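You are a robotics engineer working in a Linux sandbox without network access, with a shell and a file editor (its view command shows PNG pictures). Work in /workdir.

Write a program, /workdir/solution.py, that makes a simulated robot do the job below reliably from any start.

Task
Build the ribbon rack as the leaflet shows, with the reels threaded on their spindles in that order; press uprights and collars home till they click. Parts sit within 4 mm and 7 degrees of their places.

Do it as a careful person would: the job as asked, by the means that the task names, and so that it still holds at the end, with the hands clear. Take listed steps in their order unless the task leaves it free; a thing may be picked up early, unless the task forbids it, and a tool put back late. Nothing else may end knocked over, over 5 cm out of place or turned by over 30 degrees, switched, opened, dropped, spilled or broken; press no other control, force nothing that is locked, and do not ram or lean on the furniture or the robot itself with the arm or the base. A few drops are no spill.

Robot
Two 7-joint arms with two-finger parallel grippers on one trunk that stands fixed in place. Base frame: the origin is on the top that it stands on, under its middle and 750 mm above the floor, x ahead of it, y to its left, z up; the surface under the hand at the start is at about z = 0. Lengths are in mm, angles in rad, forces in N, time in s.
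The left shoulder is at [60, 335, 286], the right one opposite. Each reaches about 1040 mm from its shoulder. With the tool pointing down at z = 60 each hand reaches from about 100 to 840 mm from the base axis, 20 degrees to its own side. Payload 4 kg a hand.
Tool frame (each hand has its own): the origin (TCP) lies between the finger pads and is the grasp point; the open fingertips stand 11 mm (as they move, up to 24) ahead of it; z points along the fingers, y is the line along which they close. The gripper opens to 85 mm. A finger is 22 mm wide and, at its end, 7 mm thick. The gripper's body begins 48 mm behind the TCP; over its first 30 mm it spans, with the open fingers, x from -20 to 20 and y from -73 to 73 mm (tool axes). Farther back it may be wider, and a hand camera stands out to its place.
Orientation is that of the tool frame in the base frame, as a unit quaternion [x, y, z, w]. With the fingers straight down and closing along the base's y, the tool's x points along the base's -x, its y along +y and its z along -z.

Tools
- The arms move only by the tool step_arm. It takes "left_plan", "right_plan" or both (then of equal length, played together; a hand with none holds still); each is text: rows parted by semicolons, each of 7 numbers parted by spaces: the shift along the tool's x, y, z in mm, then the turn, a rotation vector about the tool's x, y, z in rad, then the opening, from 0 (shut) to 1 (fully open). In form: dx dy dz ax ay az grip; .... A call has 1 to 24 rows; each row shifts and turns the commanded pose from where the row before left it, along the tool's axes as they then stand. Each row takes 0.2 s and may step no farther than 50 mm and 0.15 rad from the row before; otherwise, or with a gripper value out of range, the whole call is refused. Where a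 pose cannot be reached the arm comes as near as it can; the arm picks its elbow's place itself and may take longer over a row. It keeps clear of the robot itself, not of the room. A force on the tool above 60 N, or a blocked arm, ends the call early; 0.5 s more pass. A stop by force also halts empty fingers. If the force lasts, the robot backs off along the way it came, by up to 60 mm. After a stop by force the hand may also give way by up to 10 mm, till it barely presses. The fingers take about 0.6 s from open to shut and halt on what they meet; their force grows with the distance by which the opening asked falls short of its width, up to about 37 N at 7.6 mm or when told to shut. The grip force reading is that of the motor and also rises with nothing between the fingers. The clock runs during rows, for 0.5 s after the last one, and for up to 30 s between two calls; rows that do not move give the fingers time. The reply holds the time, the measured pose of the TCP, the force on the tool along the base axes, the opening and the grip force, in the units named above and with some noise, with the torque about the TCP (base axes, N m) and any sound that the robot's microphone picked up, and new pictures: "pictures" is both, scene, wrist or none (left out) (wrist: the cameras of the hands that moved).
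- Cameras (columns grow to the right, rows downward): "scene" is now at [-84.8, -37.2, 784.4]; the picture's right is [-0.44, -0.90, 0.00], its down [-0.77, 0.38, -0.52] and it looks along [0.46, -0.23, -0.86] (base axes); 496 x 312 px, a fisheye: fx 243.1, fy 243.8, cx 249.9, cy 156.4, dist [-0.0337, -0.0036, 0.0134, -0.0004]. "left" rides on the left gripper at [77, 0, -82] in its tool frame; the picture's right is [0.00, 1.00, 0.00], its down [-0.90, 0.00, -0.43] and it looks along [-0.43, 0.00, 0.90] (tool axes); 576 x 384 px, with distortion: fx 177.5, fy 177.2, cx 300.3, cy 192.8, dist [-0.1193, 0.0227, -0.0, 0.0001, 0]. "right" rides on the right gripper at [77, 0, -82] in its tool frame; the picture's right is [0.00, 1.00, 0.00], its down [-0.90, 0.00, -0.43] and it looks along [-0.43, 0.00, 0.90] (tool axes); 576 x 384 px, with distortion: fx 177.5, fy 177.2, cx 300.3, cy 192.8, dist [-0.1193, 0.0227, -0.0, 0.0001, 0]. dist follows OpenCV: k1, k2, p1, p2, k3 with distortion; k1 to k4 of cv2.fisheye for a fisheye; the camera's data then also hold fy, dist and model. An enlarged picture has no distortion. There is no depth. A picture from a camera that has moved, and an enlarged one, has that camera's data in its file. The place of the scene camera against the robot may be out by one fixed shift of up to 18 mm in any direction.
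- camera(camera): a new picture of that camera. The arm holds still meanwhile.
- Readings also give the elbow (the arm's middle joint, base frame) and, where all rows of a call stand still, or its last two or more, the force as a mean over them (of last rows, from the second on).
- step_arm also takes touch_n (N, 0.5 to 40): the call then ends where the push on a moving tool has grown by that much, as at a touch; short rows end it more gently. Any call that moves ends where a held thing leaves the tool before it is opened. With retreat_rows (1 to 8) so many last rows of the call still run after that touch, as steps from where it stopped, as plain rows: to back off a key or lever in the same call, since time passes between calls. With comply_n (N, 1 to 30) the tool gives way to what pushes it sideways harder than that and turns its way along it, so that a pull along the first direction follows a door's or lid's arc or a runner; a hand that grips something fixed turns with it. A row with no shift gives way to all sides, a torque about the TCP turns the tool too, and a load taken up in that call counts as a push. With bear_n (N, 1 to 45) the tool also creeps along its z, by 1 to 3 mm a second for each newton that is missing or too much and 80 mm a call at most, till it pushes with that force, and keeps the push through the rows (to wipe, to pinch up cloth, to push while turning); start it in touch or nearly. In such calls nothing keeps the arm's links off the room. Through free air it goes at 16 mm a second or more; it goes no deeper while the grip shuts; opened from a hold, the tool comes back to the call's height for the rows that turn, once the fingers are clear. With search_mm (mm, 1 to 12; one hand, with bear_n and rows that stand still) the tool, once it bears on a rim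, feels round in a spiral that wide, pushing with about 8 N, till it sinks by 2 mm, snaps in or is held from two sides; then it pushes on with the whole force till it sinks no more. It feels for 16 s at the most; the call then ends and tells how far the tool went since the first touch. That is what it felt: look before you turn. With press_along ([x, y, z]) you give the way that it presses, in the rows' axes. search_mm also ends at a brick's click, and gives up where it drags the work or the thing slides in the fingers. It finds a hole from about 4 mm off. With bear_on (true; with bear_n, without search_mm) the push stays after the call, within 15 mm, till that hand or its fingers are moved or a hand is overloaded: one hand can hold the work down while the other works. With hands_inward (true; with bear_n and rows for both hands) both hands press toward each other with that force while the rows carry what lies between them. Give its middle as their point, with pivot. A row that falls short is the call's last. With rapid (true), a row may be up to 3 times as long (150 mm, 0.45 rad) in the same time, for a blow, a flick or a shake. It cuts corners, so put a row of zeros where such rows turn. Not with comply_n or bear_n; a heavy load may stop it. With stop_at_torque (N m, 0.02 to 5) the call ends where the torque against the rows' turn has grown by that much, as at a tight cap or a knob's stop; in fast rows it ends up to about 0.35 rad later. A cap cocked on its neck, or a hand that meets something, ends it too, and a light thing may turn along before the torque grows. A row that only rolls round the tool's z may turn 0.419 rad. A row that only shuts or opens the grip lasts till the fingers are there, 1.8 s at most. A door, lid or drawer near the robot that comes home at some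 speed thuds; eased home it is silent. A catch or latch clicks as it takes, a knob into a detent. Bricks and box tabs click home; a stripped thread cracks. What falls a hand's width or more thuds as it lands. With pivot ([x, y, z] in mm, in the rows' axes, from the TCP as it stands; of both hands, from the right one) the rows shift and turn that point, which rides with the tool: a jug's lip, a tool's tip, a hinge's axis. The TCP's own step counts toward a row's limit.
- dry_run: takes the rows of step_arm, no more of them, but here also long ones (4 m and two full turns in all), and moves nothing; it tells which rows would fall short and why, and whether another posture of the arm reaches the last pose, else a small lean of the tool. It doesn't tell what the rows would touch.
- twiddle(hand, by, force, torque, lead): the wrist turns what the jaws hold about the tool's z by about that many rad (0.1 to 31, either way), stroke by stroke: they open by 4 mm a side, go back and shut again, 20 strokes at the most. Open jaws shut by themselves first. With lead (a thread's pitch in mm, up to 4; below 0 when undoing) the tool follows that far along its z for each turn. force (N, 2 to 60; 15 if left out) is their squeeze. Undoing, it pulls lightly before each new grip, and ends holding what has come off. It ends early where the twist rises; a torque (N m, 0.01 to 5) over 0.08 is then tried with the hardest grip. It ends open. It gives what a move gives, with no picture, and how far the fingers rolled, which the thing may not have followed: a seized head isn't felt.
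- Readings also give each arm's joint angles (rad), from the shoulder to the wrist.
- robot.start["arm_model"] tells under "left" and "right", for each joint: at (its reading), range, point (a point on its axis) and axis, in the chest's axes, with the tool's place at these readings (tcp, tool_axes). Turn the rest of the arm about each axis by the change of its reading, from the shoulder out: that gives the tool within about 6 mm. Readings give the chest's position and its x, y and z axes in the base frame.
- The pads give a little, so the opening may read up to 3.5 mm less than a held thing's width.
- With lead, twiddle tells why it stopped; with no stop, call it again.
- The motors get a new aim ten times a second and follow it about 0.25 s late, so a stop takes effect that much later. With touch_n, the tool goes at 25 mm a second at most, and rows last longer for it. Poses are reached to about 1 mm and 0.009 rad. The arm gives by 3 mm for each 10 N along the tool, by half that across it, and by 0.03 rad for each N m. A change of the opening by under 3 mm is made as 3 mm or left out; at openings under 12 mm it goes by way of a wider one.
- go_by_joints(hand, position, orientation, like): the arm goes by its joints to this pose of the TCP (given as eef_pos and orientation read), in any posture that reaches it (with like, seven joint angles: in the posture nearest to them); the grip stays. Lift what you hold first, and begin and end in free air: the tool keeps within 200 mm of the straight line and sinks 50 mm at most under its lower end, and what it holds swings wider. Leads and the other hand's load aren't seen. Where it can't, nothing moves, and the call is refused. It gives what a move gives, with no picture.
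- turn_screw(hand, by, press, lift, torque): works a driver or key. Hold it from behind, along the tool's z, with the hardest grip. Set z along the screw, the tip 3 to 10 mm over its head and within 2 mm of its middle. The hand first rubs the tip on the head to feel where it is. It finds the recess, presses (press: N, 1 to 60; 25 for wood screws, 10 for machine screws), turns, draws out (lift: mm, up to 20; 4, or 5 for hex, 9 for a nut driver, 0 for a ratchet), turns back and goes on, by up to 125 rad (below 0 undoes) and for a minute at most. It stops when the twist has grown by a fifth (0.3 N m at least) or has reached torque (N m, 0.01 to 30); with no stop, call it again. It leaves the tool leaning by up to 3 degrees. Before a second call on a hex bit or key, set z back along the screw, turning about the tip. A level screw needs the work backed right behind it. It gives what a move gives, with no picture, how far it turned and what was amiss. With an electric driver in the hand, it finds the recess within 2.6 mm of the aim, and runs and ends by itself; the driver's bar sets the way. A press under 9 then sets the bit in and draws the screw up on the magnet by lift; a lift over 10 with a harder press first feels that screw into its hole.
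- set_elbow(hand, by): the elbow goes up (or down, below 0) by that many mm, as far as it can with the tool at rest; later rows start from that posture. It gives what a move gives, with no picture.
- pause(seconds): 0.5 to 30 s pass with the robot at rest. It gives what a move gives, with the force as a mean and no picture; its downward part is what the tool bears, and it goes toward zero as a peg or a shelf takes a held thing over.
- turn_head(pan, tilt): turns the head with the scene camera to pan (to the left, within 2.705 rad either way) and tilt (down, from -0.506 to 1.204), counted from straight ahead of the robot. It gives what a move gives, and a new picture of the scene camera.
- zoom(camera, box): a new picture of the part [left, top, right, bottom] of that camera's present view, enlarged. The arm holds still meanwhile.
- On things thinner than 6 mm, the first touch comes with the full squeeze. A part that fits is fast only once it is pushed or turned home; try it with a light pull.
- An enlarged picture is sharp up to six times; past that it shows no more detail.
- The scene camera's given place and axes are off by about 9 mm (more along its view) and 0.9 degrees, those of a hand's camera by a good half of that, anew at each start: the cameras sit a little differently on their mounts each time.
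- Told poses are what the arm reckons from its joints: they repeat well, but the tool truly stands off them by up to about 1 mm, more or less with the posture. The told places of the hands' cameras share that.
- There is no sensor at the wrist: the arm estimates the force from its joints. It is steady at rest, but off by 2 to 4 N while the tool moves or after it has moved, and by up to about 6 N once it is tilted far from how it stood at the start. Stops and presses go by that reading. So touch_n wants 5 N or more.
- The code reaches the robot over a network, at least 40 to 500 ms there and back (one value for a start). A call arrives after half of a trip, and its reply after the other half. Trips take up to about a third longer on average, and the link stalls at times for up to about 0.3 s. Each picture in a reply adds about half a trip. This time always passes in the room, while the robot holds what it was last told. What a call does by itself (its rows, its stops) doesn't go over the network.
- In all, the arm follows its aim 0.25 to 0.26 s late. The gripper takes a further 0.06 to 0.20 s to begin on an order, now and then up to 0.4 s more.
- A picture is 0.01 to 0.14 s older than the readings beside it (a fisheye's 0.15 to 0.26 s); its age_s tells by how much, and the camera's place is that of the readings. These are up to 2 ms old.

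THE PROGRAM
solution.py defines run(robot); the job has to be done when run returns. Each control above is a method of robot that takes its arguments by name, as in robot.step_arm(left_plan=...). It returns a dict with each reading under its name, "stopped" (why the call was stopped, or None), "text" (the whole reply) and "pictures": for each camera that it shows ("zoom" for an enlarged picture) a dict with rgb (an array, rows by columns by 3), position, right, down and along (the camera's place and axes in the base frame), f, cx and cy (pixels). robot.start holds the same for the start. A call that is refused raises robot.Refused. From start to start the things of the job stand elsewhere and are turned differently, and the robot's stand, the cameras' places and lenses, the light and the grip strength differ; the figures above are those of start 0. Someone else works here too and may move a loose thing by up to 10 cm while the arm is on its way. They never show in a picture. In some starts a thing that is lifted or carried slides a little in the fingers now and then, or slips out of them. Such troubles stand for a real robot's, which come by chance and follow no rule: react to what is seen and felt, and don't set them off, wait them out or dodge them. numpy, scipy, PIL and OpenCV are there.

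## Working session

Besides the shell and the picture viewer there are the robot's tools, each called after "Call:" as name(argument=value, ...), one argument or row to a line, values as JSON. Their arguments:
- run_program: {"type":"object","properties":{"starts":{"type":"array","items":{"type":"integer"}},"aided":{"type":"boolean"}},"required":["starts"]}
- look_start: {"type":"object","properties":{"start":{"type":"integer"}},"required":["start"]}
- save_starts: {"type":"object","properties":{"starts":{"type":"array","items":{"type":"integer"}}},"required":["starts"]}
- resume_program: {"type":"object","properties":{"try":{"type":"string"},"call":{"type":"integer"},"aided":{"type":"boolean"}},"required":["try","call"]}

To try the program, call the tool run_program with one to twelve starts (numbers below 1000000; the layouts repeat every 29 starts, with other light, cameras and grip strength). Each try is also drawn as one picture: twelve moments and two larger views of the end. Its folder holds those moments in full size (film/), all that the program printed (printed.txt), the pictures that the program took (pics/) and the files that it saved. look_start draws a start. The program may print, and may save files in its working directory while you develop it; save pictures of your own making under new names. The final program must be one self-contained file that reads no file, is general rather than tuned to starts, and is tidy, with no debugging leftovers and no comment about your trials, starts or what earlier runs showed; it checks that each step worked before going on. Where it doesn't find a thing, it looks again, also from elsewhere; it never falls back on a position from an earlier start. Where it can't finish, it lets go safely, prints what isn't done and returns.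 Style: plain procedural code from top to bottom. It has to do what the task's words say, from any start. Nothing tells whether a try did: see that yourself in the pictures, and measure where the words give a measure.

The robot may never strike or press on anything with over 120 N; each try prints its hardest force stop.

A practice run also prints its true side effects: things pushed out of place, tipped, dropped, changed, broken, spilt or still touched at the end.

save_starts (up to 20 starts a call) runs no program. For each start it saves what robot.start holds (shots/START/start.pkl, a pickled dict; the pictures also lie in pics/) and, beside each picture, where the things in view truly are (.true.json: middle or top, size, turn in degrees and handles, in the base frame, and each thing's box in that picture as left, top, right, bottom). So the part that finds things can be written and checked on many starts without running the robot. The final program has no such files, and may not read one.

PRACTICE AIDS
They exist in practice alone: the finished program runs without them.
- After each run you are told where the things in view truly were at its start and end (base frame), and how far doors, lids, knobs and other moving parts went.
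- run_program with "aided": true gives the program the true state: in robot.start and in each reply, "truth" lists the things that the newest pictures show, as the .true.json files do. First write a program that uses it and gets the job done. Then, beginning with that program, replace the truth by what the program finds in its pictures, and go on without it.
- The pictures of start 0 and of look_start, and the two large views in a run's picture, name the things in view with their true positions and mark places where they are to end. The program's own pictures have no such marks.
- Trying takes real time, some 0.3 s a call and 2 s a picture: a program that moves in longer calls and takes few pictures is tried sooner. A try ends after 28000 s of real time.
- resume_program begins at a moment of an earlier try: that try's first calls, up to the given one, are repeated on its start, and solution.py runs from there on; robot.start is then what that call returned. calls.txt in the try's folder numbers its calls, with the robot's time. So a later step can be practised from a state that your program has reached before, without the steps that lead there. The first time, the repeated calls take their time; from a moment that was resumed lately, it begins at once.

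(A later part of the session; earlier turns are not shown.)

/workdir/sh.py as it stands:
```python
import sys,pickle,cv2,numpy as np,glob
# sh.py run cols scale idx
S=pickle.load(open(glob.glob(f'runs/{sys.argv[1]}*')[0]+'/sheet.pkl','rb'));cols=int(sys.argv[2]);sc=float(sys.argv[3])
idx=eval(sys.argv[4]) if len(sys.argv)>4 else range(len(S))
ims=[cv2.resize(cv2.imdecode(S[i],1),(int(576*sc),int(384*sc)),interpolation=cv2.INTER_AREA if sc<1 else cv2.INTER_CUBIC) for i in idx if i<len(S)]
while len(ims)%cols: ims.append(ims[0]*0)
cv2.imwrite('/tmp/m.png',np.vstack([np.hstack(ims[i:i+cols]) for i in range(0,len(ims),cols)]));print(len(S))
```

```bash
cd /workdir && cut -c1-330 runs/012_start0/log.txt | sed -e 's/ q\[[^]]*\]//' -e 's/the force on the tool changed by as much as was asked.*/TOUCH/' | sed -n '8,70p'; python3 sh.py 012 3 1
```

```text
  40 step_arm right 6r  t85.1 p[466.2, -346.0, 118.0] e[ 0.6 -0.6  0.4] F[0.0, -0.5, -0.4] w12.0 
  41 step_arm right 18r  t89.6 p[444.9, -154.3, 267.9] e[1.3 0.3 0.3] F[-0.9, -1.4, -0.2] w12.0 
  42 step_arm right 17r  t93.8 p[424.9, 17.5, 112.0] e[ 1.1  0.3 -0.2] F[0.5, 0.2, 1.4] w12.0 
[43 t93.8] fit 1 c43 upright 1 0.90 d[ 0.1 -0.3 -3.5] r[ 0.7  0.5 -0.4] at [441.7  21.5  42.3]
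[44 t93.8] fit 2 c44 base 0.98 d[ 0.3  0.  -0.2] r[ 0.1 -0.   0. ] at [455.3 -42.8  -0.2]
  45 step_arm right 1r  t95.8 p[423.7, 19.5, 115.3] e[ 0.4 -0.4 -0.1] F[-0.4, -2.0, -1.6] w12.0 
  46 step_arm right 8r {'touch_n': 6} t97.8 p[423.9, 19.7, 105.7] e[ 0.6 -0.2 12.3] F[0.7, -3.1, -0.1] w12.0 stopped in row 6 (right hand): TOUCH
  47 step_arm right 3r {'bear_n': 9, 'search_mm': 4, 'press_along': [-0.006260662085234745, -0.014229333610064367, 0.9998791577862136]} t100.9 p[422.6, 18.6, 95.9] e[-0.7 -1.3 -9.8] F[0.0, -3.2, 1.7] w12.0 the right tool went since the first touch: [-0.6, -1.1, -9.5] stopped in row 3 (right 
  48 step_arm right 1r {'touch_n': 6.0} t101.9 p[422.7, 18.8, 95.8] e[0.1 0.2 2.4] F[-0.2, -3.2, 3.3] w12.0 
  49 step_arm right 3r  t103.3 p[422.8, 18.9, 95.7] e[0.2 0.3 6.3] F[-1.8, -4.7, 10.7] w12.0 
  50 step_arm right 3r  t104.6 p[423.2, 19.2, 95.7] e[ 0.6  0.6 10.3] F[-3.1, -6.2, 18.1] w12.0 
  51 step_arm right 3r  t106.0 p[424.0, 18.3, 94.6] e[ 1.4 -0.3 12.2] F[-2.9, -8.3, 23.6] w12.0 heard: snap
  52 step_arm right 3r  t107.4 p[424.0, 18.3, 94.6] e[ 1.4 -0.3  0. ] F[2.8, -2.9, 0.7] w12.0 
  53 step_arm right 3r  t109.2 p[422.7, 18.9, 95.5] e[0.1 0.3 0.9] F[0.5, -1.4, 1.3] w17.2 
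  54 step_arm right 2r  t110.3 p[422.6, 18.9, 117.3] e[0.  0.3 0.7] F[0.2, -1.4, 0.5] w17.2 
  55 step_arm right 3r  t112.0 p[422.8, 19.0, 117.5] e[0.2 0.4 0.9] F[0.7, -1.5, 0.7] w23.9 
  56 step_arm right 13r  t115.4 p[441.2, -173.6, 157.9] e[-0.7  0.4  0.9] F[0.0, -1.0, -0.3] w23.9 
  57 step_arm right 12r  t118.6 p[464.9, -404.7, 156.9] e[-0.1  0.3 -0.1] F[-0.6, -1.4, -0.1] w23.9 
  58 step_arm right 1r  t119.6 p[464.8, -404.9, 157.5] e[-0.2  0.1  0.5] F[0.5, 0.4, -0.9] w23.9 
[59 t119.6] fit 3 c59 upright 2 0.95 d[ 0.4 -0.   0.5] r[ 0.5  0.1 -0.2] at [ 483.4 -405.    21.5]
  60 step_arm right 2r  t121.3 p[465.3, -405.6, 122.5] e[-0.3  0.2 -0.1] F[-0.5, -1.9, 0.9] w23.9 
  61 step_arm right 12r {'touch_n': 6.0} t124.5 p[465.5, -405.8, 88.2] e[-0.  -0.3  0.6] F[1.3, -1.9, -0.7] w23.9 
  62 step_arm right 3r  t126.0 p[465.5, -405.7, 88.3] e[-0.  -0.2  0.7] F[1.6, -1.7, -0.4] w12.0 
  63 step_arm right 6r  t128.0 p[465.7, -405.9, 118.4] e[ 0.2 -0.4  0.8] F[-0.5, -1.0, -1.7] w12.0 
  64 step_arm right 16r  t132.1 p[459.2, -247.5, 266.3] e[ 0.9  1.  -1.3] F[0.0, -1.7, -0.1] w12.0 
  65 step_arm right 15r  t135.9 p[453.8, -110.6, 111.0] e[ 1.8  0.6 -1.4] F[0.4, -0.9, 0.3] w12.0 
  66 step_arm right 1r  t136.8 p[452.4, -111.2, 112.6] e[0.4 0.  0.2] F[0.0, -0.8, 0.3] w12.0 
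[67 t136.8] fit 4 c67 upright 2 0.92 d[0.1 0.  0.1] r[ 0.8  0.2 -0.6] at [ 470.  -106.8   46. ]
[68 t136.8] fit 5 c68 base 0.94 d[-0.7 -0.  -0.2] r[-0.  -0.   0.1] at [454.6 -42.8  -0.4]
  69 step_arm right 1r  t138.8 p[453.2, -110.6, 111.9] e[ 0.4 -0.1 -0.2] F[-0.3, -2.0, -1.6] w12.0 
  70 step_arm right 8r {'touch_n': 6} t140.8 p[453.4, -110.2, 103.0] e[ 0.6  0.3 12.9] F[-0.7, -1.1, 0.5] w12.0 stopped in row 6 (right hand): TOUCH
  71 step_arm right 3r {'bear_n': 9, 'search_mm': 4, 'press_along': [-0.0007100865398933367, -0.017637775227599923, 0.999844190192715]} t145.8 p[450.6, -109.7, 96.3] e[-2.2  0.8 -6.7] F[-0.6, -2.1, 0.4] w12.0 the right tool went since the first touch: [-2.5, 0.3, -6.4] stopped in row 3 (righ
  72 step_arm right 2r {'touch_n': 6.0} t147.0 p[450.7, -109.6, 96.3] e[0.1 0.1 6.2] F[-0.6, -0.9, 0.5] w12.0 stopped in row 2 (right hand): TOUCH
  73 step_arm right 3r  t148.6 p[450.7, -109.6, 96.2] e[ 0.1  0.1 -0.1] F[0.0, -0.9, 0.4] w17.2 
  74 step_arm right 2r  t149.8 p[450.8, -110.1, 118.7] e[ 0.2 -0.4  0.4] F[0.5, -2.0, 0.2] w17.2 
  75 step_arm right 2r  t150.9 p[450.8, -109.6, 148.6] e[0.2 0.1 0.3] F[-1.0, -1.8, 0.5] w17.2 
  76 step_arm right 3r  t152.7 p[450.9, -109.5, 148.3] e[0.3 0.2 0. ] F[-0.8, -1.9, 0.6] w0.0 
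  77 step_arm right 2r  t154.1 p[481.6, -104.3, 129.7] e[ 0.2 -0.  -0.6] F[-0.9, -1.0, 0.7] w0.0 
  78 step_arm right 10r {'touch_n': 6.0} t156.5 p[482.1, -104.2, 115.5] e[ 0.7  0.1 13.2] F[-1.3, 0.3, 1.4] w0.0 stopped in row 8 (right hand): TOUCH
  79 step_arm right 1r  t157.4 p[481.8, -104.1, 135.9] e[0.4 0.2 0.6] F[-1.3, -1.5, 0.7] w0.0 
[79 t157.4] checkpoint up
6
```

View /tmp/m.png

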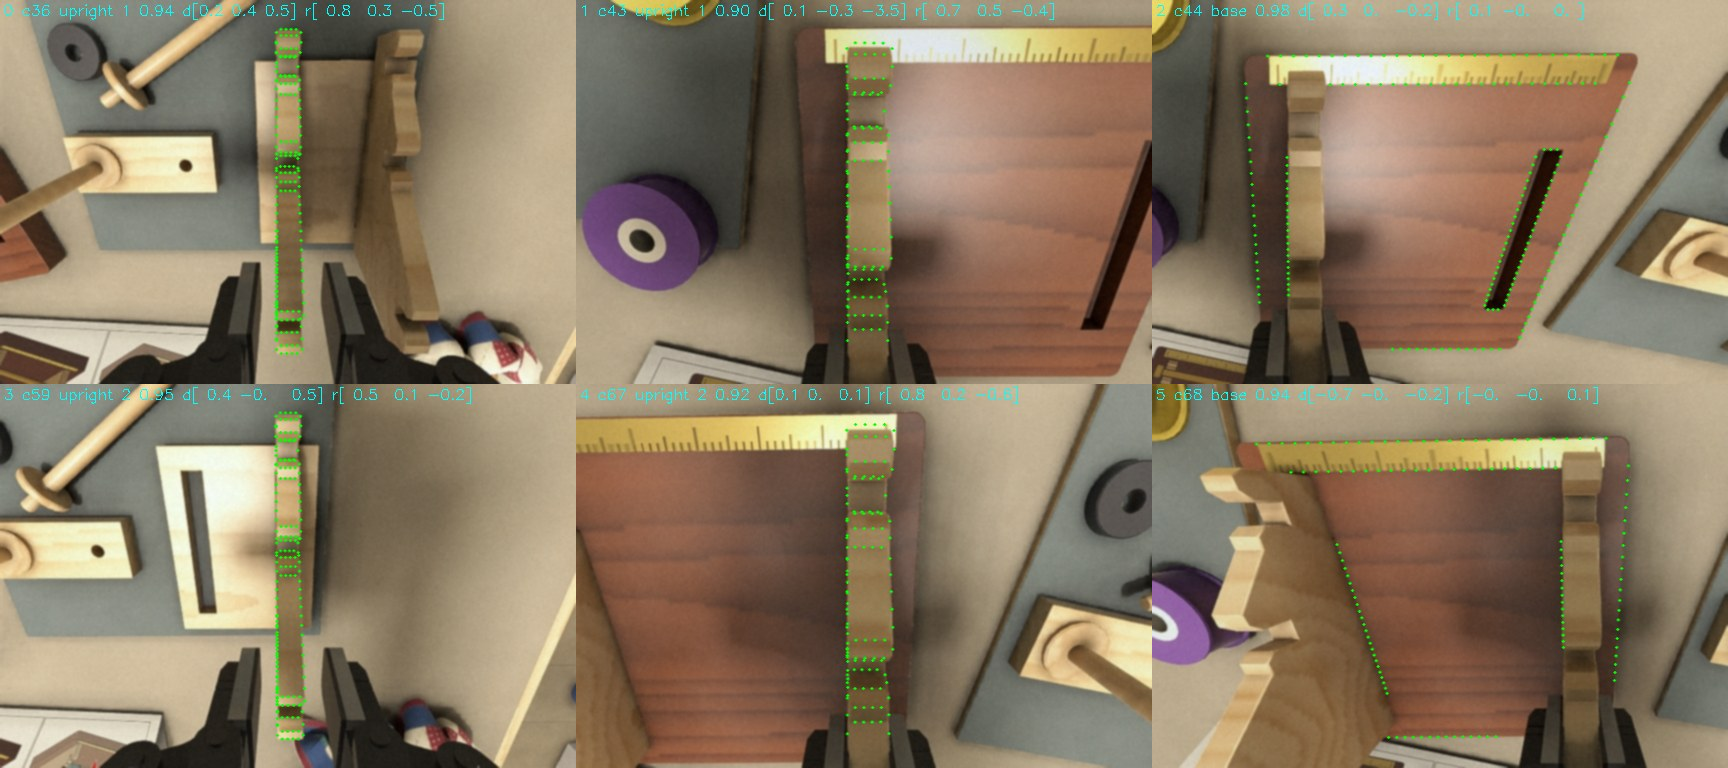

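```bash
cd /workdir && ls && wc -l src/*.py && cat src/a_shapes.py src/b_motion.py
```

```text
dev.py
dev0.py
ex.py
kin.py
lib0.py
m1.py
m2.py
meas.py
meas2.py
mk.py
mont.py
off.py
pics
runs
sh.py
shots
showshots.py
sim.py
solution.py
src
start0
t1.py
t2.py
t3.py
t4.py
tab.py
  295 src/a_shapes.py
  197 src/b_motion.py
  223 src/c_vision.py
   68 src/d_look.py
  123 src/e_handle.py
  177 src/f_steps.py
   52 src/z_dev.py
 1135 total
"""Builds the ribbon rack of the leaflet.

Every part has a model (convex pieces and edges). The hand cameras find the parts, the models are fitted
to the pictures, and grips and paths are chosen so that hand and arm keep clear of all that is known.
Lengths are in mm. Poses are 4 x 4 matrices in the base frame. Round parts have their axis along z.
"""
from functools import lru_cache

import cv2
import numpy as np
from scipy.optimize import least_squares, linear_sum_assignment
from scipy.spatial import ConvexHull
from scipy.spatial.transform import Rotation

# The leaflet. Rack axes: x to the right as seen from the brass rule, y to the back, z up.
UPPER_REELS = ('red', 'orange', 'yellow', 'green', 'blue')      # from the flange on, which lies to the left
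LOWER_REELS = ('purple', 'pink', 'white', 'teal')
BASE_TOP, SLOT_X, SLOT_Y = 24.0, 65.8, 3.15
UPPER_NOTCH, LOWER_NOTCH, BAR_NOTCH = (51.0, 94.8), (-11.7, 44.8), (-58.5, 25.8)    # (y, z) of the axes
FLANGE_LOW, FLANGE_HIGH, SHOULDER, SPINDLE_TIP = 16.0, 21.0, 123.3, 149.0           # along the spindle

# The parts tray: two slots with the uprights, and a stand with a hole for each spindle.
MAT_TOP, HOLDER_TOP, STAND_TOP = 8.0, 21.0, 25.0
HOLDER_SLOTS = ((-35.0, 57.0), (-95.0, 57.0))
STAND_HOLES = ((35.0, 60.0), (95.0, 60.0))

UPRIGHT_OUTLINE = (
    (-75, 0), (-75, 34.3), (-71.8, 39.2), (-66.3, 39.2), (-63.2, 34.3), (-63.2, 21.8), (-53.8, 21.8),
    (-53.8, 34.3), (-50.3, 39.2), (-45.3, 39.2), (-24.6, 58), (-19.4, 58), (-16.3, 53), (-16.3, 40.8),
    (-7.1, 40.8), (-7.1, 53), (-3.7, 58), (1.3, 58), (38.2, 108), (43.1, 108), (46.3, 103), (46.3, 90.8),
    (55.6, 90.8), (55.6, 103), (58.9, 108), (63.9, 108), (75, 93.4), (75, 0), (53.1, 0), (53.1, -12),
    (-46.9, -12), (-46.9, 0))

SPARE_OPENING, RELEASE_OPENING, LIFT, HIGH = 12.0, 5.0, 30.0, 345.0

X, Y, Z = np.eye(3)
STATE = {}      # the robot, its last reply and its arm model
HANDS = {}      # for each hand: commanded pose, opening, held part, camera correction
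PARTS = {}      # for each part found: name, shape, pose


class Trouble(Exception):
    """A step did not work out."""


# ---------------------------------------------------------------- poses

def turn(vector):
    return cv2.Rodrigues(np.array(vector, float))[0]


def turn_of(matrix):
    return Rotation.from_matrix(matrix).as_rotvec()


def pose(place=(0, 0, 0), axes=None):
    result = np.eye(4)
    result[:3, 3] = place
    if axes is not None:
        result[:3, :3] = axes
    return result


def spun(axis, degrees):
    return pose(axes=turn(np.radians(degrees) * np.asarray(axis)))


def inverse(frame):
    return pose(-frame[:3, 3] @ frame[:3, :3], frame[:3, :3].T)


def placed(frame, points):
    return np.asarray(points, float) @ frame[:3, :3].T + frame[:3, 3]


def shifted(frame, by):
    return pose(by) @ frame


def unit(vector):
    return vector / (np.linalg.norm(vector, axis=-1, keepdims=True) + 1e-12)


def angle_between(a, b):
    return np.degrees(np.arccos(np.clip(unit(a) @ unit(b), -1, 1)))


def pointed(frame, axis):
    """The frame, turned the shortest way till its z lies along axis."""
    about = np.cross(frame[:3, 2], unit(axis))
    angle = np.arctan2(np.linalg.norm(about), frame[:3, 2] @ unit(axis))
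    return pose(frame[:3, 3], turn(angle * unit(about + 1e-9 * frame[:3, 0])) @ frame[:3, :3])


def gap(a, b):
    """Distance and angle (degrees) between two poses."""
    return np.linalg.norm(a[:3, 3] - b[:3, 3]), np.degrees(np.linalg.norm(turn_of(a[:3, :3].T @ b[:3, :3])))


def yaw_of(frame):
    return np.degrees(np.arctan2(frame[1, 0], frame[0, 0]))


def downward(yaw, pitch=0, roll=0):
    """Fingers down; at yaw 0 the camera is on the robot's side, and pitch swings the fingers towards it."""
    return spun(Z, yaw) @ spun(Y, 180 + pitch) @ spun(X, roll)


# ---------------------------------------------------------------- shapes

def block(x0, x1, y0, y1, z0, z1):
    return np.array([(x, y, z) for x in (x0, x1) for y in (y0, y1) for z in (z0, z1)], float)


def slab(outline, half):
    return np.array([(x, y, z) for x in (-half, half) for y, z in outline], float)


def ring(radius, z, count, middle=(0, 0)):
    """Edge samples of a circle: rows of place and direction."""
    t = np.arange(count) * 2 * np.pi / count
    return np.c_[middle[0] + radius * np.cos(t), middle[1] + radius * np.sin(t), z + 0 * t, -np.sin(t), np.cos(t), 0 * t]


def drum(radius, z0, z1):
    return np.vstack([ring(radius, z, 16)[:, :3] for z in (z0, z1)])


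def line(a, b, spacing=5.0, margin=1.5):
    """Edge samples of a straight edge."""
    a, b = np.array(a, float), np.array(b, float)
    length = np.linalg.norm(b - a)
    count = max(1, round((length - 2 * margin) / spacing))
    along = margin + (np.arange(count) + 0.5) * (length - 2 * margin) / count
    return np.c_[a + along[:, None] * unit(b - a), np.tile(unit(b - a), (count, 1))]


def rectangle(x0, x1, y0, y1, z, spacing=5.0, margin=1.5):
    corners = ((x0, y0, z), (x1, y0, z), (x1, y1, z), (x0, y1, z))
    return np.vstack([line(corners[i - 1], corners[i], spacing, margin) for i in range(4)])


def skin_of(corners, spacing):
    """Points spread over the surface of a convex piece."""
    points = []
    for a, b, c in corners[ConvexHull(corners).simplices]:
        n = int(max(np.linalg.norm(b - a), np.linalg.norm(c - a), np.linalg.norm(c - b)) / spacing * 1.5) + 1
        points += [a + (b - a) * i / n + (c - a) * j / n for i in range(n + 1) for j in range(n + 1 - i)]
    points = np.vstack([corners, points])
    return points[np.unique(np.round(points / spacing), axis=0, return_index=True)[1]]


def make_shape(pieces, edges=(), rods=(), spacing=5.0):
    """A shape: convex pieces as planes, points on its skin, sharp edges, and rods (radius, z0, z1) with outlines."""
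    faces = [np.unique(np.round(ConvexHull(piece).equations, 5), axis=0) for piece in pieces]
    most = max(len(f) for f in faces)
    corners = np.vstack(pieces)
    return {'planes': np.array([np.vstack([f, np.repeat(f[:1], most - len(f), 0)]) for f in faces]),
            'skin': np.vstack([skin_of(piece, spacing) for piece in pieces]) if spacing else corners,
            'edges': np.vstack([np.zeros((0, 6)), *edges]), 'rods': rods, 'pieces': pieces,
            'low': corners.min(0), 'high': corners.max(0)}


def turned_shape(rods, rings):
    return make_shape([drum(*rod) for rod in rods], [ring(*r) for r in rings], rods)


def reel_width(colour):
    return 20.0 if colour in UPPER_REELS else 25.0


def reel_seat(colour):
    """Where a reel belongs along its spindle."""
    reels = UPPER_REELS if colour in UPPER_REELS else LOWER_REELS
    return pose((0, 0, FLANGE_HIGH + (reels.index(colour) + 0.5) * reel_width(colour)))


def upright_seats():
    return [pose((x, 0, BASE_TOP)) for x in (-SLOT_X, SLOT_X)]


def notch_seat(notch, middle):
    """Where a rod belongs in the rack: its axis points to the right, and this far along it is the rack's middle."""
    return pose((-middle, notch[0], BASE_TOP + notch[1])) @ spun(Y, 90)


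@lru_cache(maxsize=None)
def shape_of(kind):
    if kind == 'base':
        slots = [rectangle(x - 6.6, x + 6.6, SLOT_Y - 50.5, SLOT_Y + 50.5, BASE_TOP, 4) for x in (-SLOT_X, SLOT_X)]
        rule = line((-80, -76.8, BASE_TOP + 0.3), (80, -76.8, BASE_TOP + 0.3), 6)
        return make_shape([block(-92, 92, -88.2, 88.2, 0, BASE_TOP)],
                          [rectangle(-91.9, 91.9, -88.2, 88.2, BASE_TOP, 6, 8), *slots, rule], spacing=0)
    if kind == 'upright':
        o = UPRIGHT_OUTLINE
        pieces = [o[0:5] + ((-63.2, 0),), ((-63.2, 0), o[5], o[6], (-53.8, 0)),
                  ((-53.8, 0), *o[7:10], (-45.3, 0)), ((-45.3, 0), *o[9:13], (-16.3, 0)),
                  ((-16.3, 0), o[13], o[14], (-7.1, 0)), ((-7.1, 0), *o[15:18], (1.3, 0)),
                  ((1.3, 0), *o[17:21], (46.3, 0)), ((46.3, 0), o[21], o[22], (55.6, 0)),
                  ((55.6, 0), *o[23:28]), o[28:]]
        edges = [line((x, *o[i - 1]), (x, *o[i]), 5, 1) for x in (-6, 6) for i in range(len(o))]
        edges += [line((-6, *corner), (6, *corner), 2.5, 1) for corner in o[:28]]
        return make_shape([slab(piece, 6) for piece in pieces], edges, spacing=6)
    if kind == 'tray':
        cradles = [piece for x in (-50, 50) for piece in (block(x - 5, x + 5, -125, -95, 0, 20),
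                                                          block(x - 5, x + 5, -120, -114.5, 0, 29),
                                                          block(x - 5, x + 5, -105.5, -100, 0, 29))]
        return make_shape([block(-125, 125, -140, 140, 0, MAT_TOP), block(15, 115, 40, 80, 0, STAND_TOP),
                           block(-117, -13, -5, 125, 0, HOLDER_TOP), *cradles],
                          [rectangle(-125, 125, -140, 140, MAT_TOP, 10), rectangle(15, 115, 40, 80, STAND_TOP, 4),
                           *[ring(4.3, STAND_TOP, 14, hole) for hole in STAND_HOLES]], spacing=0)
    if kind == 'mat':
        return make_shape([block(-125, 125, -125, 125, 0, MAT_TOP)], [rectangle(-125, 125, -125, 125, MAT_TOP, 8)], spacing=0)
    if kind == 'leaflet':
        sides = [line((x, 0, 2), (x, 148, 262), 10) for x in (-211, 211)]
        return make_shape([slab(((-2, 0), (146, 266), (156, 266), (186, 0)), 213)],
                          [line((-211, 0, 2), (211, 0, 2), 10), *sides], spacing=0)
    if kind == 'spindle':
        return turned_shape(((4, 0, FLANGE_LOW), (16, FLANGE_LOW, FLANGE_HIGH), (5, FLANGE_HIGH, SHOULDER),
                             (4, SHOULDER, SPINDLE_TIP)),
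                            ((3.5, 0, 14), (15.4, FLANGE_LOW, 32), (15.4, FLANGE_HIGH, 32), (3.5, SPINDLE_TIP - 0.3, 14)))
    if kind == 'bar':
        return turned_shape(((7.6, -84, -75), (4, -75, 75), (7.6, 75, 84)),
                            [(7.3, z, 20) for z in (-84, -75, 75, 84)])
    if kind == 'collar':
        return turned_shape(((15.2, -5, 5),), [(r, z, n) for z in (-5, 5) for r, n in ((15.1, 36), (4.8, 16))])
    if kind == 'rack':
        return joined_shape([('base', pose())] + [('upright', seat) for seat in upright_seats()])
    if kind in ('upper roll', 'lower roll'):
        reels = UPPER_REELS if kind == 'upper roll' else LOWER_REELS
        return joined_shape([('spindle', pose()), ('collar', pose((0, 0, SHOULDER + 5)))]
                            + [(colour, shifted(reel_seat(colour), 2 * Z)) for colour in reels])
    half = reel_width(kind) / 2
    return make_shape([drum(27.2, -half, half)], [ring(r, z, n) for z in (-half, half) for r, n in ((27, 48), (11, 24), (5.9, 16))])


def joined_shape(members):
    """One shape out of several (kind, pose); the round ones all lie along z."""
    shapes = [(shape_of(kind), frame) for kind, frame in members]
    return make_shape([placed(frame, piece) for shape, frame in shapes for piece in shape['pieces']],
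                      [shape['edges'] + np.r_[frame[:3, 3], 0, 0, 0] for shape, frame in shapes],
                      [(r, z0 + frame[2, 3], z1 + frame[2, 3]) for shape, frame in shapes for r, z0, z1 in shape['rods']],
                      spacing=6)


def fingertip(opening):
    """How far the fingertips stand ahead of the TCP."""
    return np.sqrt(57.5 ** 2 - (opening / 2 - 5.7) ** 2) - 33.5


@lru_cache(maxsize=None)
def hand_shape(opening):
    tip, half = fingertip(opening), opening / 2
    swing = np.arcsin(37 / 57.5) - np.arcsin((half - 5.7) / 57.5) - 0.12
    crank_y, crank_z = 30.6 + 31.7 * np.cos(swing), 31.7 * np.sin(swing) - 89
    pieces = []
    for side in ((1, 1, 1), (1, -1, 1)):
        pieces += [block(-11, 11, half, half + 7.5, tip - 38, tip) * side,
                   slab(((half + 7, tip - 6), (half + 12, tip - 6), (half + 14.5, tip - 13), (half + 14.5, tip - 40),
                         (half + 7, tip - 40)), 10) * side,
                   slab(((half + 1, tip - 38), (half + 14.5, tip - 38), (half + 29, tip - 45), (half + 33, tip - 51),
                         (crank_y + 7, crank_z), (crank_y + 2, crank_z - 7), (30, -98), (7, -86)), 19.5) * side]
    camera = np.array([(x, y, z) for y in (-14, 14) for x, z in ((64, -91), (85, -81), (99, -110), (76, -121))], float)
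    pieces += [block(-20, 20, -24, 24, -98, -48), drum(38, -200, -96), camera, block(30, 72, -8, 8, -130, -105),
               block(30, 79, -47, 47, -182, -129), block(-55, -30, -14, 14, -127, -81)]
    return make_shape(pieces, spacing=6)


def add_part(name, kind, frame):
    PARTS[name] = {'name': name, 'kind': kind, 'shape': shape_of(kind), 'pose': frame}
    return PARTS[name]


def distance_to(part, points, reach=25.0):
    """Least distance from the points to the part, as far as reach; below zero inside it."""
    shape = part['shape']
    local = placed(inverse(part['pose']), points)
    local = local[((local > shape['low'] - reach) & (local < shape['high'] + reach)).all(1)]
    if not len(local):
        return reach
    planes = shape['planes']
    return min(reach, (planes[..., :3] @ local.T + planes[..., 3:]).max(1).min())


def hidden_by(shape, frame, points, eye, grow):
    """Which of the points the shape, grown by so much, hides from the eye."""
    planes, local = shape['planes'], inverse(frame)
    near = planes[..., :3] @ placed(local, points).T + planes[..., 3:] - grow
    far = planes[..., :3] @ placed(local, eye)[:, None] + planes[..., 3:] - grow
    cross = near / np.where(np.abs(near - far) < 1e-9, 1e-9, near - far)
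    enter = np.where(near > 0, np.where(far > 0, 2, cross), 0).max(1)
    leave = np.where((far > 0) & (near <= 0), cross, 1).min(1)
    return (enter < leave).any(0)


# ---------------------------------------------------------------- the arms

def reading(hand, what):
    return np.array(STATE['reply'][f'{hand}_{what}'], float)


def tool_pose(hand):
    return pose(reading(hand, 'eef_pos'), Rotation.from_quat(reading(hand, 'orientation')).as_matrix())


def other_hand(hand):
    return 'left' if hand == 'right' else 'right'


def arm_at(hand, joints):
    """Tool pose, Jacobian and the joints' places for these joint angles."""
    model = STATE['arms'][hand]
    axes, shift, points, lines = np.eye(3), STATE['chest'], np.empty((7, 3)), np.empty((7, 3))
    for i, angle in enumerate(joints - model['at']):
        points[i], lines[i] = axes @ model['point'][i] + shift, axes @ model['axis'][i]
        axes = axes @ turn(model['axis'][i] * angle)
        shift = points[i] - axes @ model['point'][i]
    tool = pose(axes @ model['tcp'] + shift, axes @ model['tool_axes'].T)
    return tool, np.vstack([np.cross(lines, tool[:3, 3] - points).T, 300 * lines.T]), points


def follow(hand, joints, path):
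    """The joint angles at the end of the path, taking least steps as the arm does; None where it would fall short."""
    low, high = STATE['arms'][hand]['range'].T
    spare = np.array([0.1, 0.1, 0.1, 0.2, 0.1, 0.05, 0.08])
    low, high = np.minimum(low + spare, joints - 0.01), np.maximum(high - spare, joints + 0.01)
    for goal in path:
        for _ in range(8):
            tool, jacobian, points = arm_at(hand, joints)
            error = np.r_[goal[:3, 3] - tool[:3, 3], 300 * cv2.Rodrigues(goal[:3, :3] @ tool[:3, :3].T)[0].ravel()]
            if np.linalg.norm(error) < 3:
                break
            step = jacobian.T @ np.linalg.solve(jacobian @ jacobian.T + 4 * np.eye(6), error)
            joints = joints + step * min(1, 0.2 / np.abs(step).max())
        else:
            return None
        if (joints < low).any() or (joints > high).any() or not links_clear(hand, points):
            return None
    return joints


def links_clear(hand, points):
    """Whether upper arm, forearm and wrist keep off the table, the tall things and the trunk."""
    t = np.linspace(0, 1, 8)[:, None]
    links = np.vstack([points[a] + t * (points[b] - points[a]) for a, b in ((2, 3), (3, 5), (5, 6))])
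    if links[:, 2].min() < 110 or np.hypot(links[:, 0] + 40, links[:, 1]).min() < 170:
        return False
    low = links[links[:, 2] < 340]
    return not len(low) or all(distance_to(part, low, 70) > 58 for part in PARTS.values()
                               if part['shape']['high'][2] > 100 and 'hand' not in part)


def between(start, goal, step=20.0, degrees=6.0, round_turns=0):
    """Poses from start (left out) to goal on a straight line; round_turns adds whole turns about the tool's z."""
    swung = pointed(start, goal[:3, 2])
    swing = turn_of(swung[:3, :3] @ start[:3, :3].T)
    roll = np.radians(yaw_of(inverse(swung) @ goal)) + 2 * np.pi * round_turns
    way = goal[:3, 3] - start[:3, 3]
    count = int(max(np.linalg.norm(way) / step, np.degrees(np.hypot(roll, np.linalg.norm(swing))) / degrees)) + 1
    return [pose(start[:3, 3] + way * t, turn(swing * t) @ start[:3, :3] @ turn(roll * t * Z))
            for t in np.arange(1, count + 1) / count]


def clearance(path, opening, load=None, ignore=(), enough=25.0):
    """Least distance of the hand, and of a load (shape, pose in the tool), to the table and the parts on a path.

    Fingertips have to come close to what they pick from, so room above the table and the mats counts fourfold.
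    """
    skin = hand_shape(round(opening))['skin']
    if load is not None:
        skin = np.vstack([skin, placed(load[1], load[0]['skin'])])
    path = np.array(path)
    points = (skin @ path[:, :3, :3].transpose(0, 2, 1) + path[:, None, :3, 3]).reshape(-1, 3)
    least = min(enough, 4 * points[:, 2].min())
    for part in PARTS.values():
        if least > 0 and part['name'] not in ignore and 'hand' not in part:
            corners = outline_of(part)
            close = points[points[:, 2] < corners[:, 2].max() + least]
            close = close[((close[:, :2] > corners[:, :2].min(0) - least) & (close[:, :2] < corners[:, :2].max(0) + least)).all(1)]
            least = min(least, distance_to(part, close, least) * (4 if part['kind'] in ('mat', 'tray') else 1))
    return least


def load_of(hand):
    part = HANDS[hand]['held']
    return None if part is None else (part['shape'], part['in_hand'])


def take_reply(reply):
    STATE['reply'] = reply
    for hand, state in HANDS.items():
        if state['held'] is not None:
            state['held']['pose'] = tool_pose(hand) @ state['held']['in_hand']
    if any(line.startswith('heard') and ('snap' in line or 'click' in line) for line in reply['text'].splitlines()):
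        STATE['clicks'] += 1
    return reply['stopped']


def play(hand, path, **options):
    """Runs the poses as rows. Returns why it was stopped, or None."""
    state = HANDS[hand]
    size = -(-len(path) // -(-len(path) // 24))
    for first in range(0, len(path), size):
        start, rows = state['aim'], []
        for frame in path[first:first + size]:
            step = inverse(state['aim']) @ frame
            rows.append(' '.join(f'{v:.5f}' for v in (*step[:3, 3], *turn_of(step[:3, :3]), state['grip'])))
            state['aim'] = frame
        stopped = take_reply(STATE['robot'].step_arm(**{f'{hand}_plan': ';'.join(rows)}, **options))
        if stopped and 'touch_n' in options:
            way = unit(state['aim'][:3, 3] - start[:3, 3])
            state['aim'] = shifted(state['aim'], way * (way @ (reading(hand, 'eef_pos') - state['aim'][:3, 3])))
        elif stopped or 'out of reach' in STATE['reply']['text']:
            state['aim'], stopped = tool_pose(hand), stopped or 'out of reach'
        if stopped:
            return stopped
    return None


def wait(hand, rows=1):
    play(hand, [HANDS[hand]['aim']] * rows)


def set_opening(hand, opening):
    HANDS[hand]['grip'] = min(1.0, opening / 85)
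    wait(hand, 3)
    return float(reading(hand, 'gripper_width'))


def go_straight(hand, goal, step=20.0):
    stopped = play(hand, between(HANDS[hand]['aim'], goal, step))
    if stopped:
        raise Trouble(f'the {hand} hand was stopped: {stopped}')


def go_exactly(hand, goal):
    """Goes straight to the goal, and makes up for what the arm falls short by."""
    go_straight(hand, goal)
    if gap(tool_pose(hand), goal)[0] > 0.7:
        HANDS[hand]['aim'] = tool_pose(hand)
        go_straight(hand, goal)


def feel_to(hand, goal, force=6.0, step=3.0):
    """Goes straight to the goal, or till the tool touches. Returns how much of the way is left."""
    way = unit(goal[:3, 3] - HANDS[hand]['aim'][:3, 3])
    step = max(step, min(10.0, gap(HANDS[hand]['aim'], goal)[0] / 23))
    play(hand, between(HANDS[hand]['aim'], goal, step), touch_n=force)
    return way @ (goal[:3, 3] - reading(hand, 'eef_pos'))


def route(hand, joints, start, goal, opening, load):
    """A low free path up, across and down from start to goal, and the joint angles there; or None."""
    at_ends = clearance([start, goal], opening, load)
    lowest = max(start[2, 3], goal[2, 3])
    for round_turns in (0, 1, -1):
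        if len(between(start, goal, 1e3, 10, round_turns)) > 35:
            continue
        for height in [None, *np.arange(lowest, max(lowest, 380) + 1, 25)]:
            first, second = (frame if height is None else shifted(frame, (height - frame[2, 3]) * Z) for frame in (start, goal))
            across = between(first, second, round_turns=round_turns)
            if all(clearance(across[i::4], opening, load) > min(15, at_ends - 0.5) for i in range(min(4, len(across)))):
                path = [*between(start, first), *across, *between(second, goal)]
                path = [frame for before, frame in zip([start] + path, path) if max(gap(before, frame)) > 1e-3] or [goal]
                arrival = follow(hand, joints, path)
                if arrival is not None and clearance(path, opening, load) > min(5, at_ends - 1):
                    return path, arrival
                if arrival is None and (height is not None and height > lowest + 60):
                    break
    return None


def opening_now(hand):
    state = HANDS[hand]
    return float(reading(hand, 'gripper_width')) if state['held'] is not None else 85 * state['grip']


def travel(hand, goal):
    """Goes to the goal through free air. Returns False, without moving, where there is no way."""
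    state = HANDS[hand]
    found = route(hand, reading(hand, 'joint angles'), state['aim'], goal, opening_now(hand), load_of(hand))
    if found is None:
        return False
    stopped = play(hand, found[0])
    if stopped:
        raise Trouble(f'the {hand} hand was stopped: {stopped}')
    if gap(tool_pose(hand), goal)[0] > 1.2 or gap(tool_pose(hand), goal)[1] > 0.5:
        state['aim'] = tool_pose(hand)
        go_straight(hand, goal)
    return True
```

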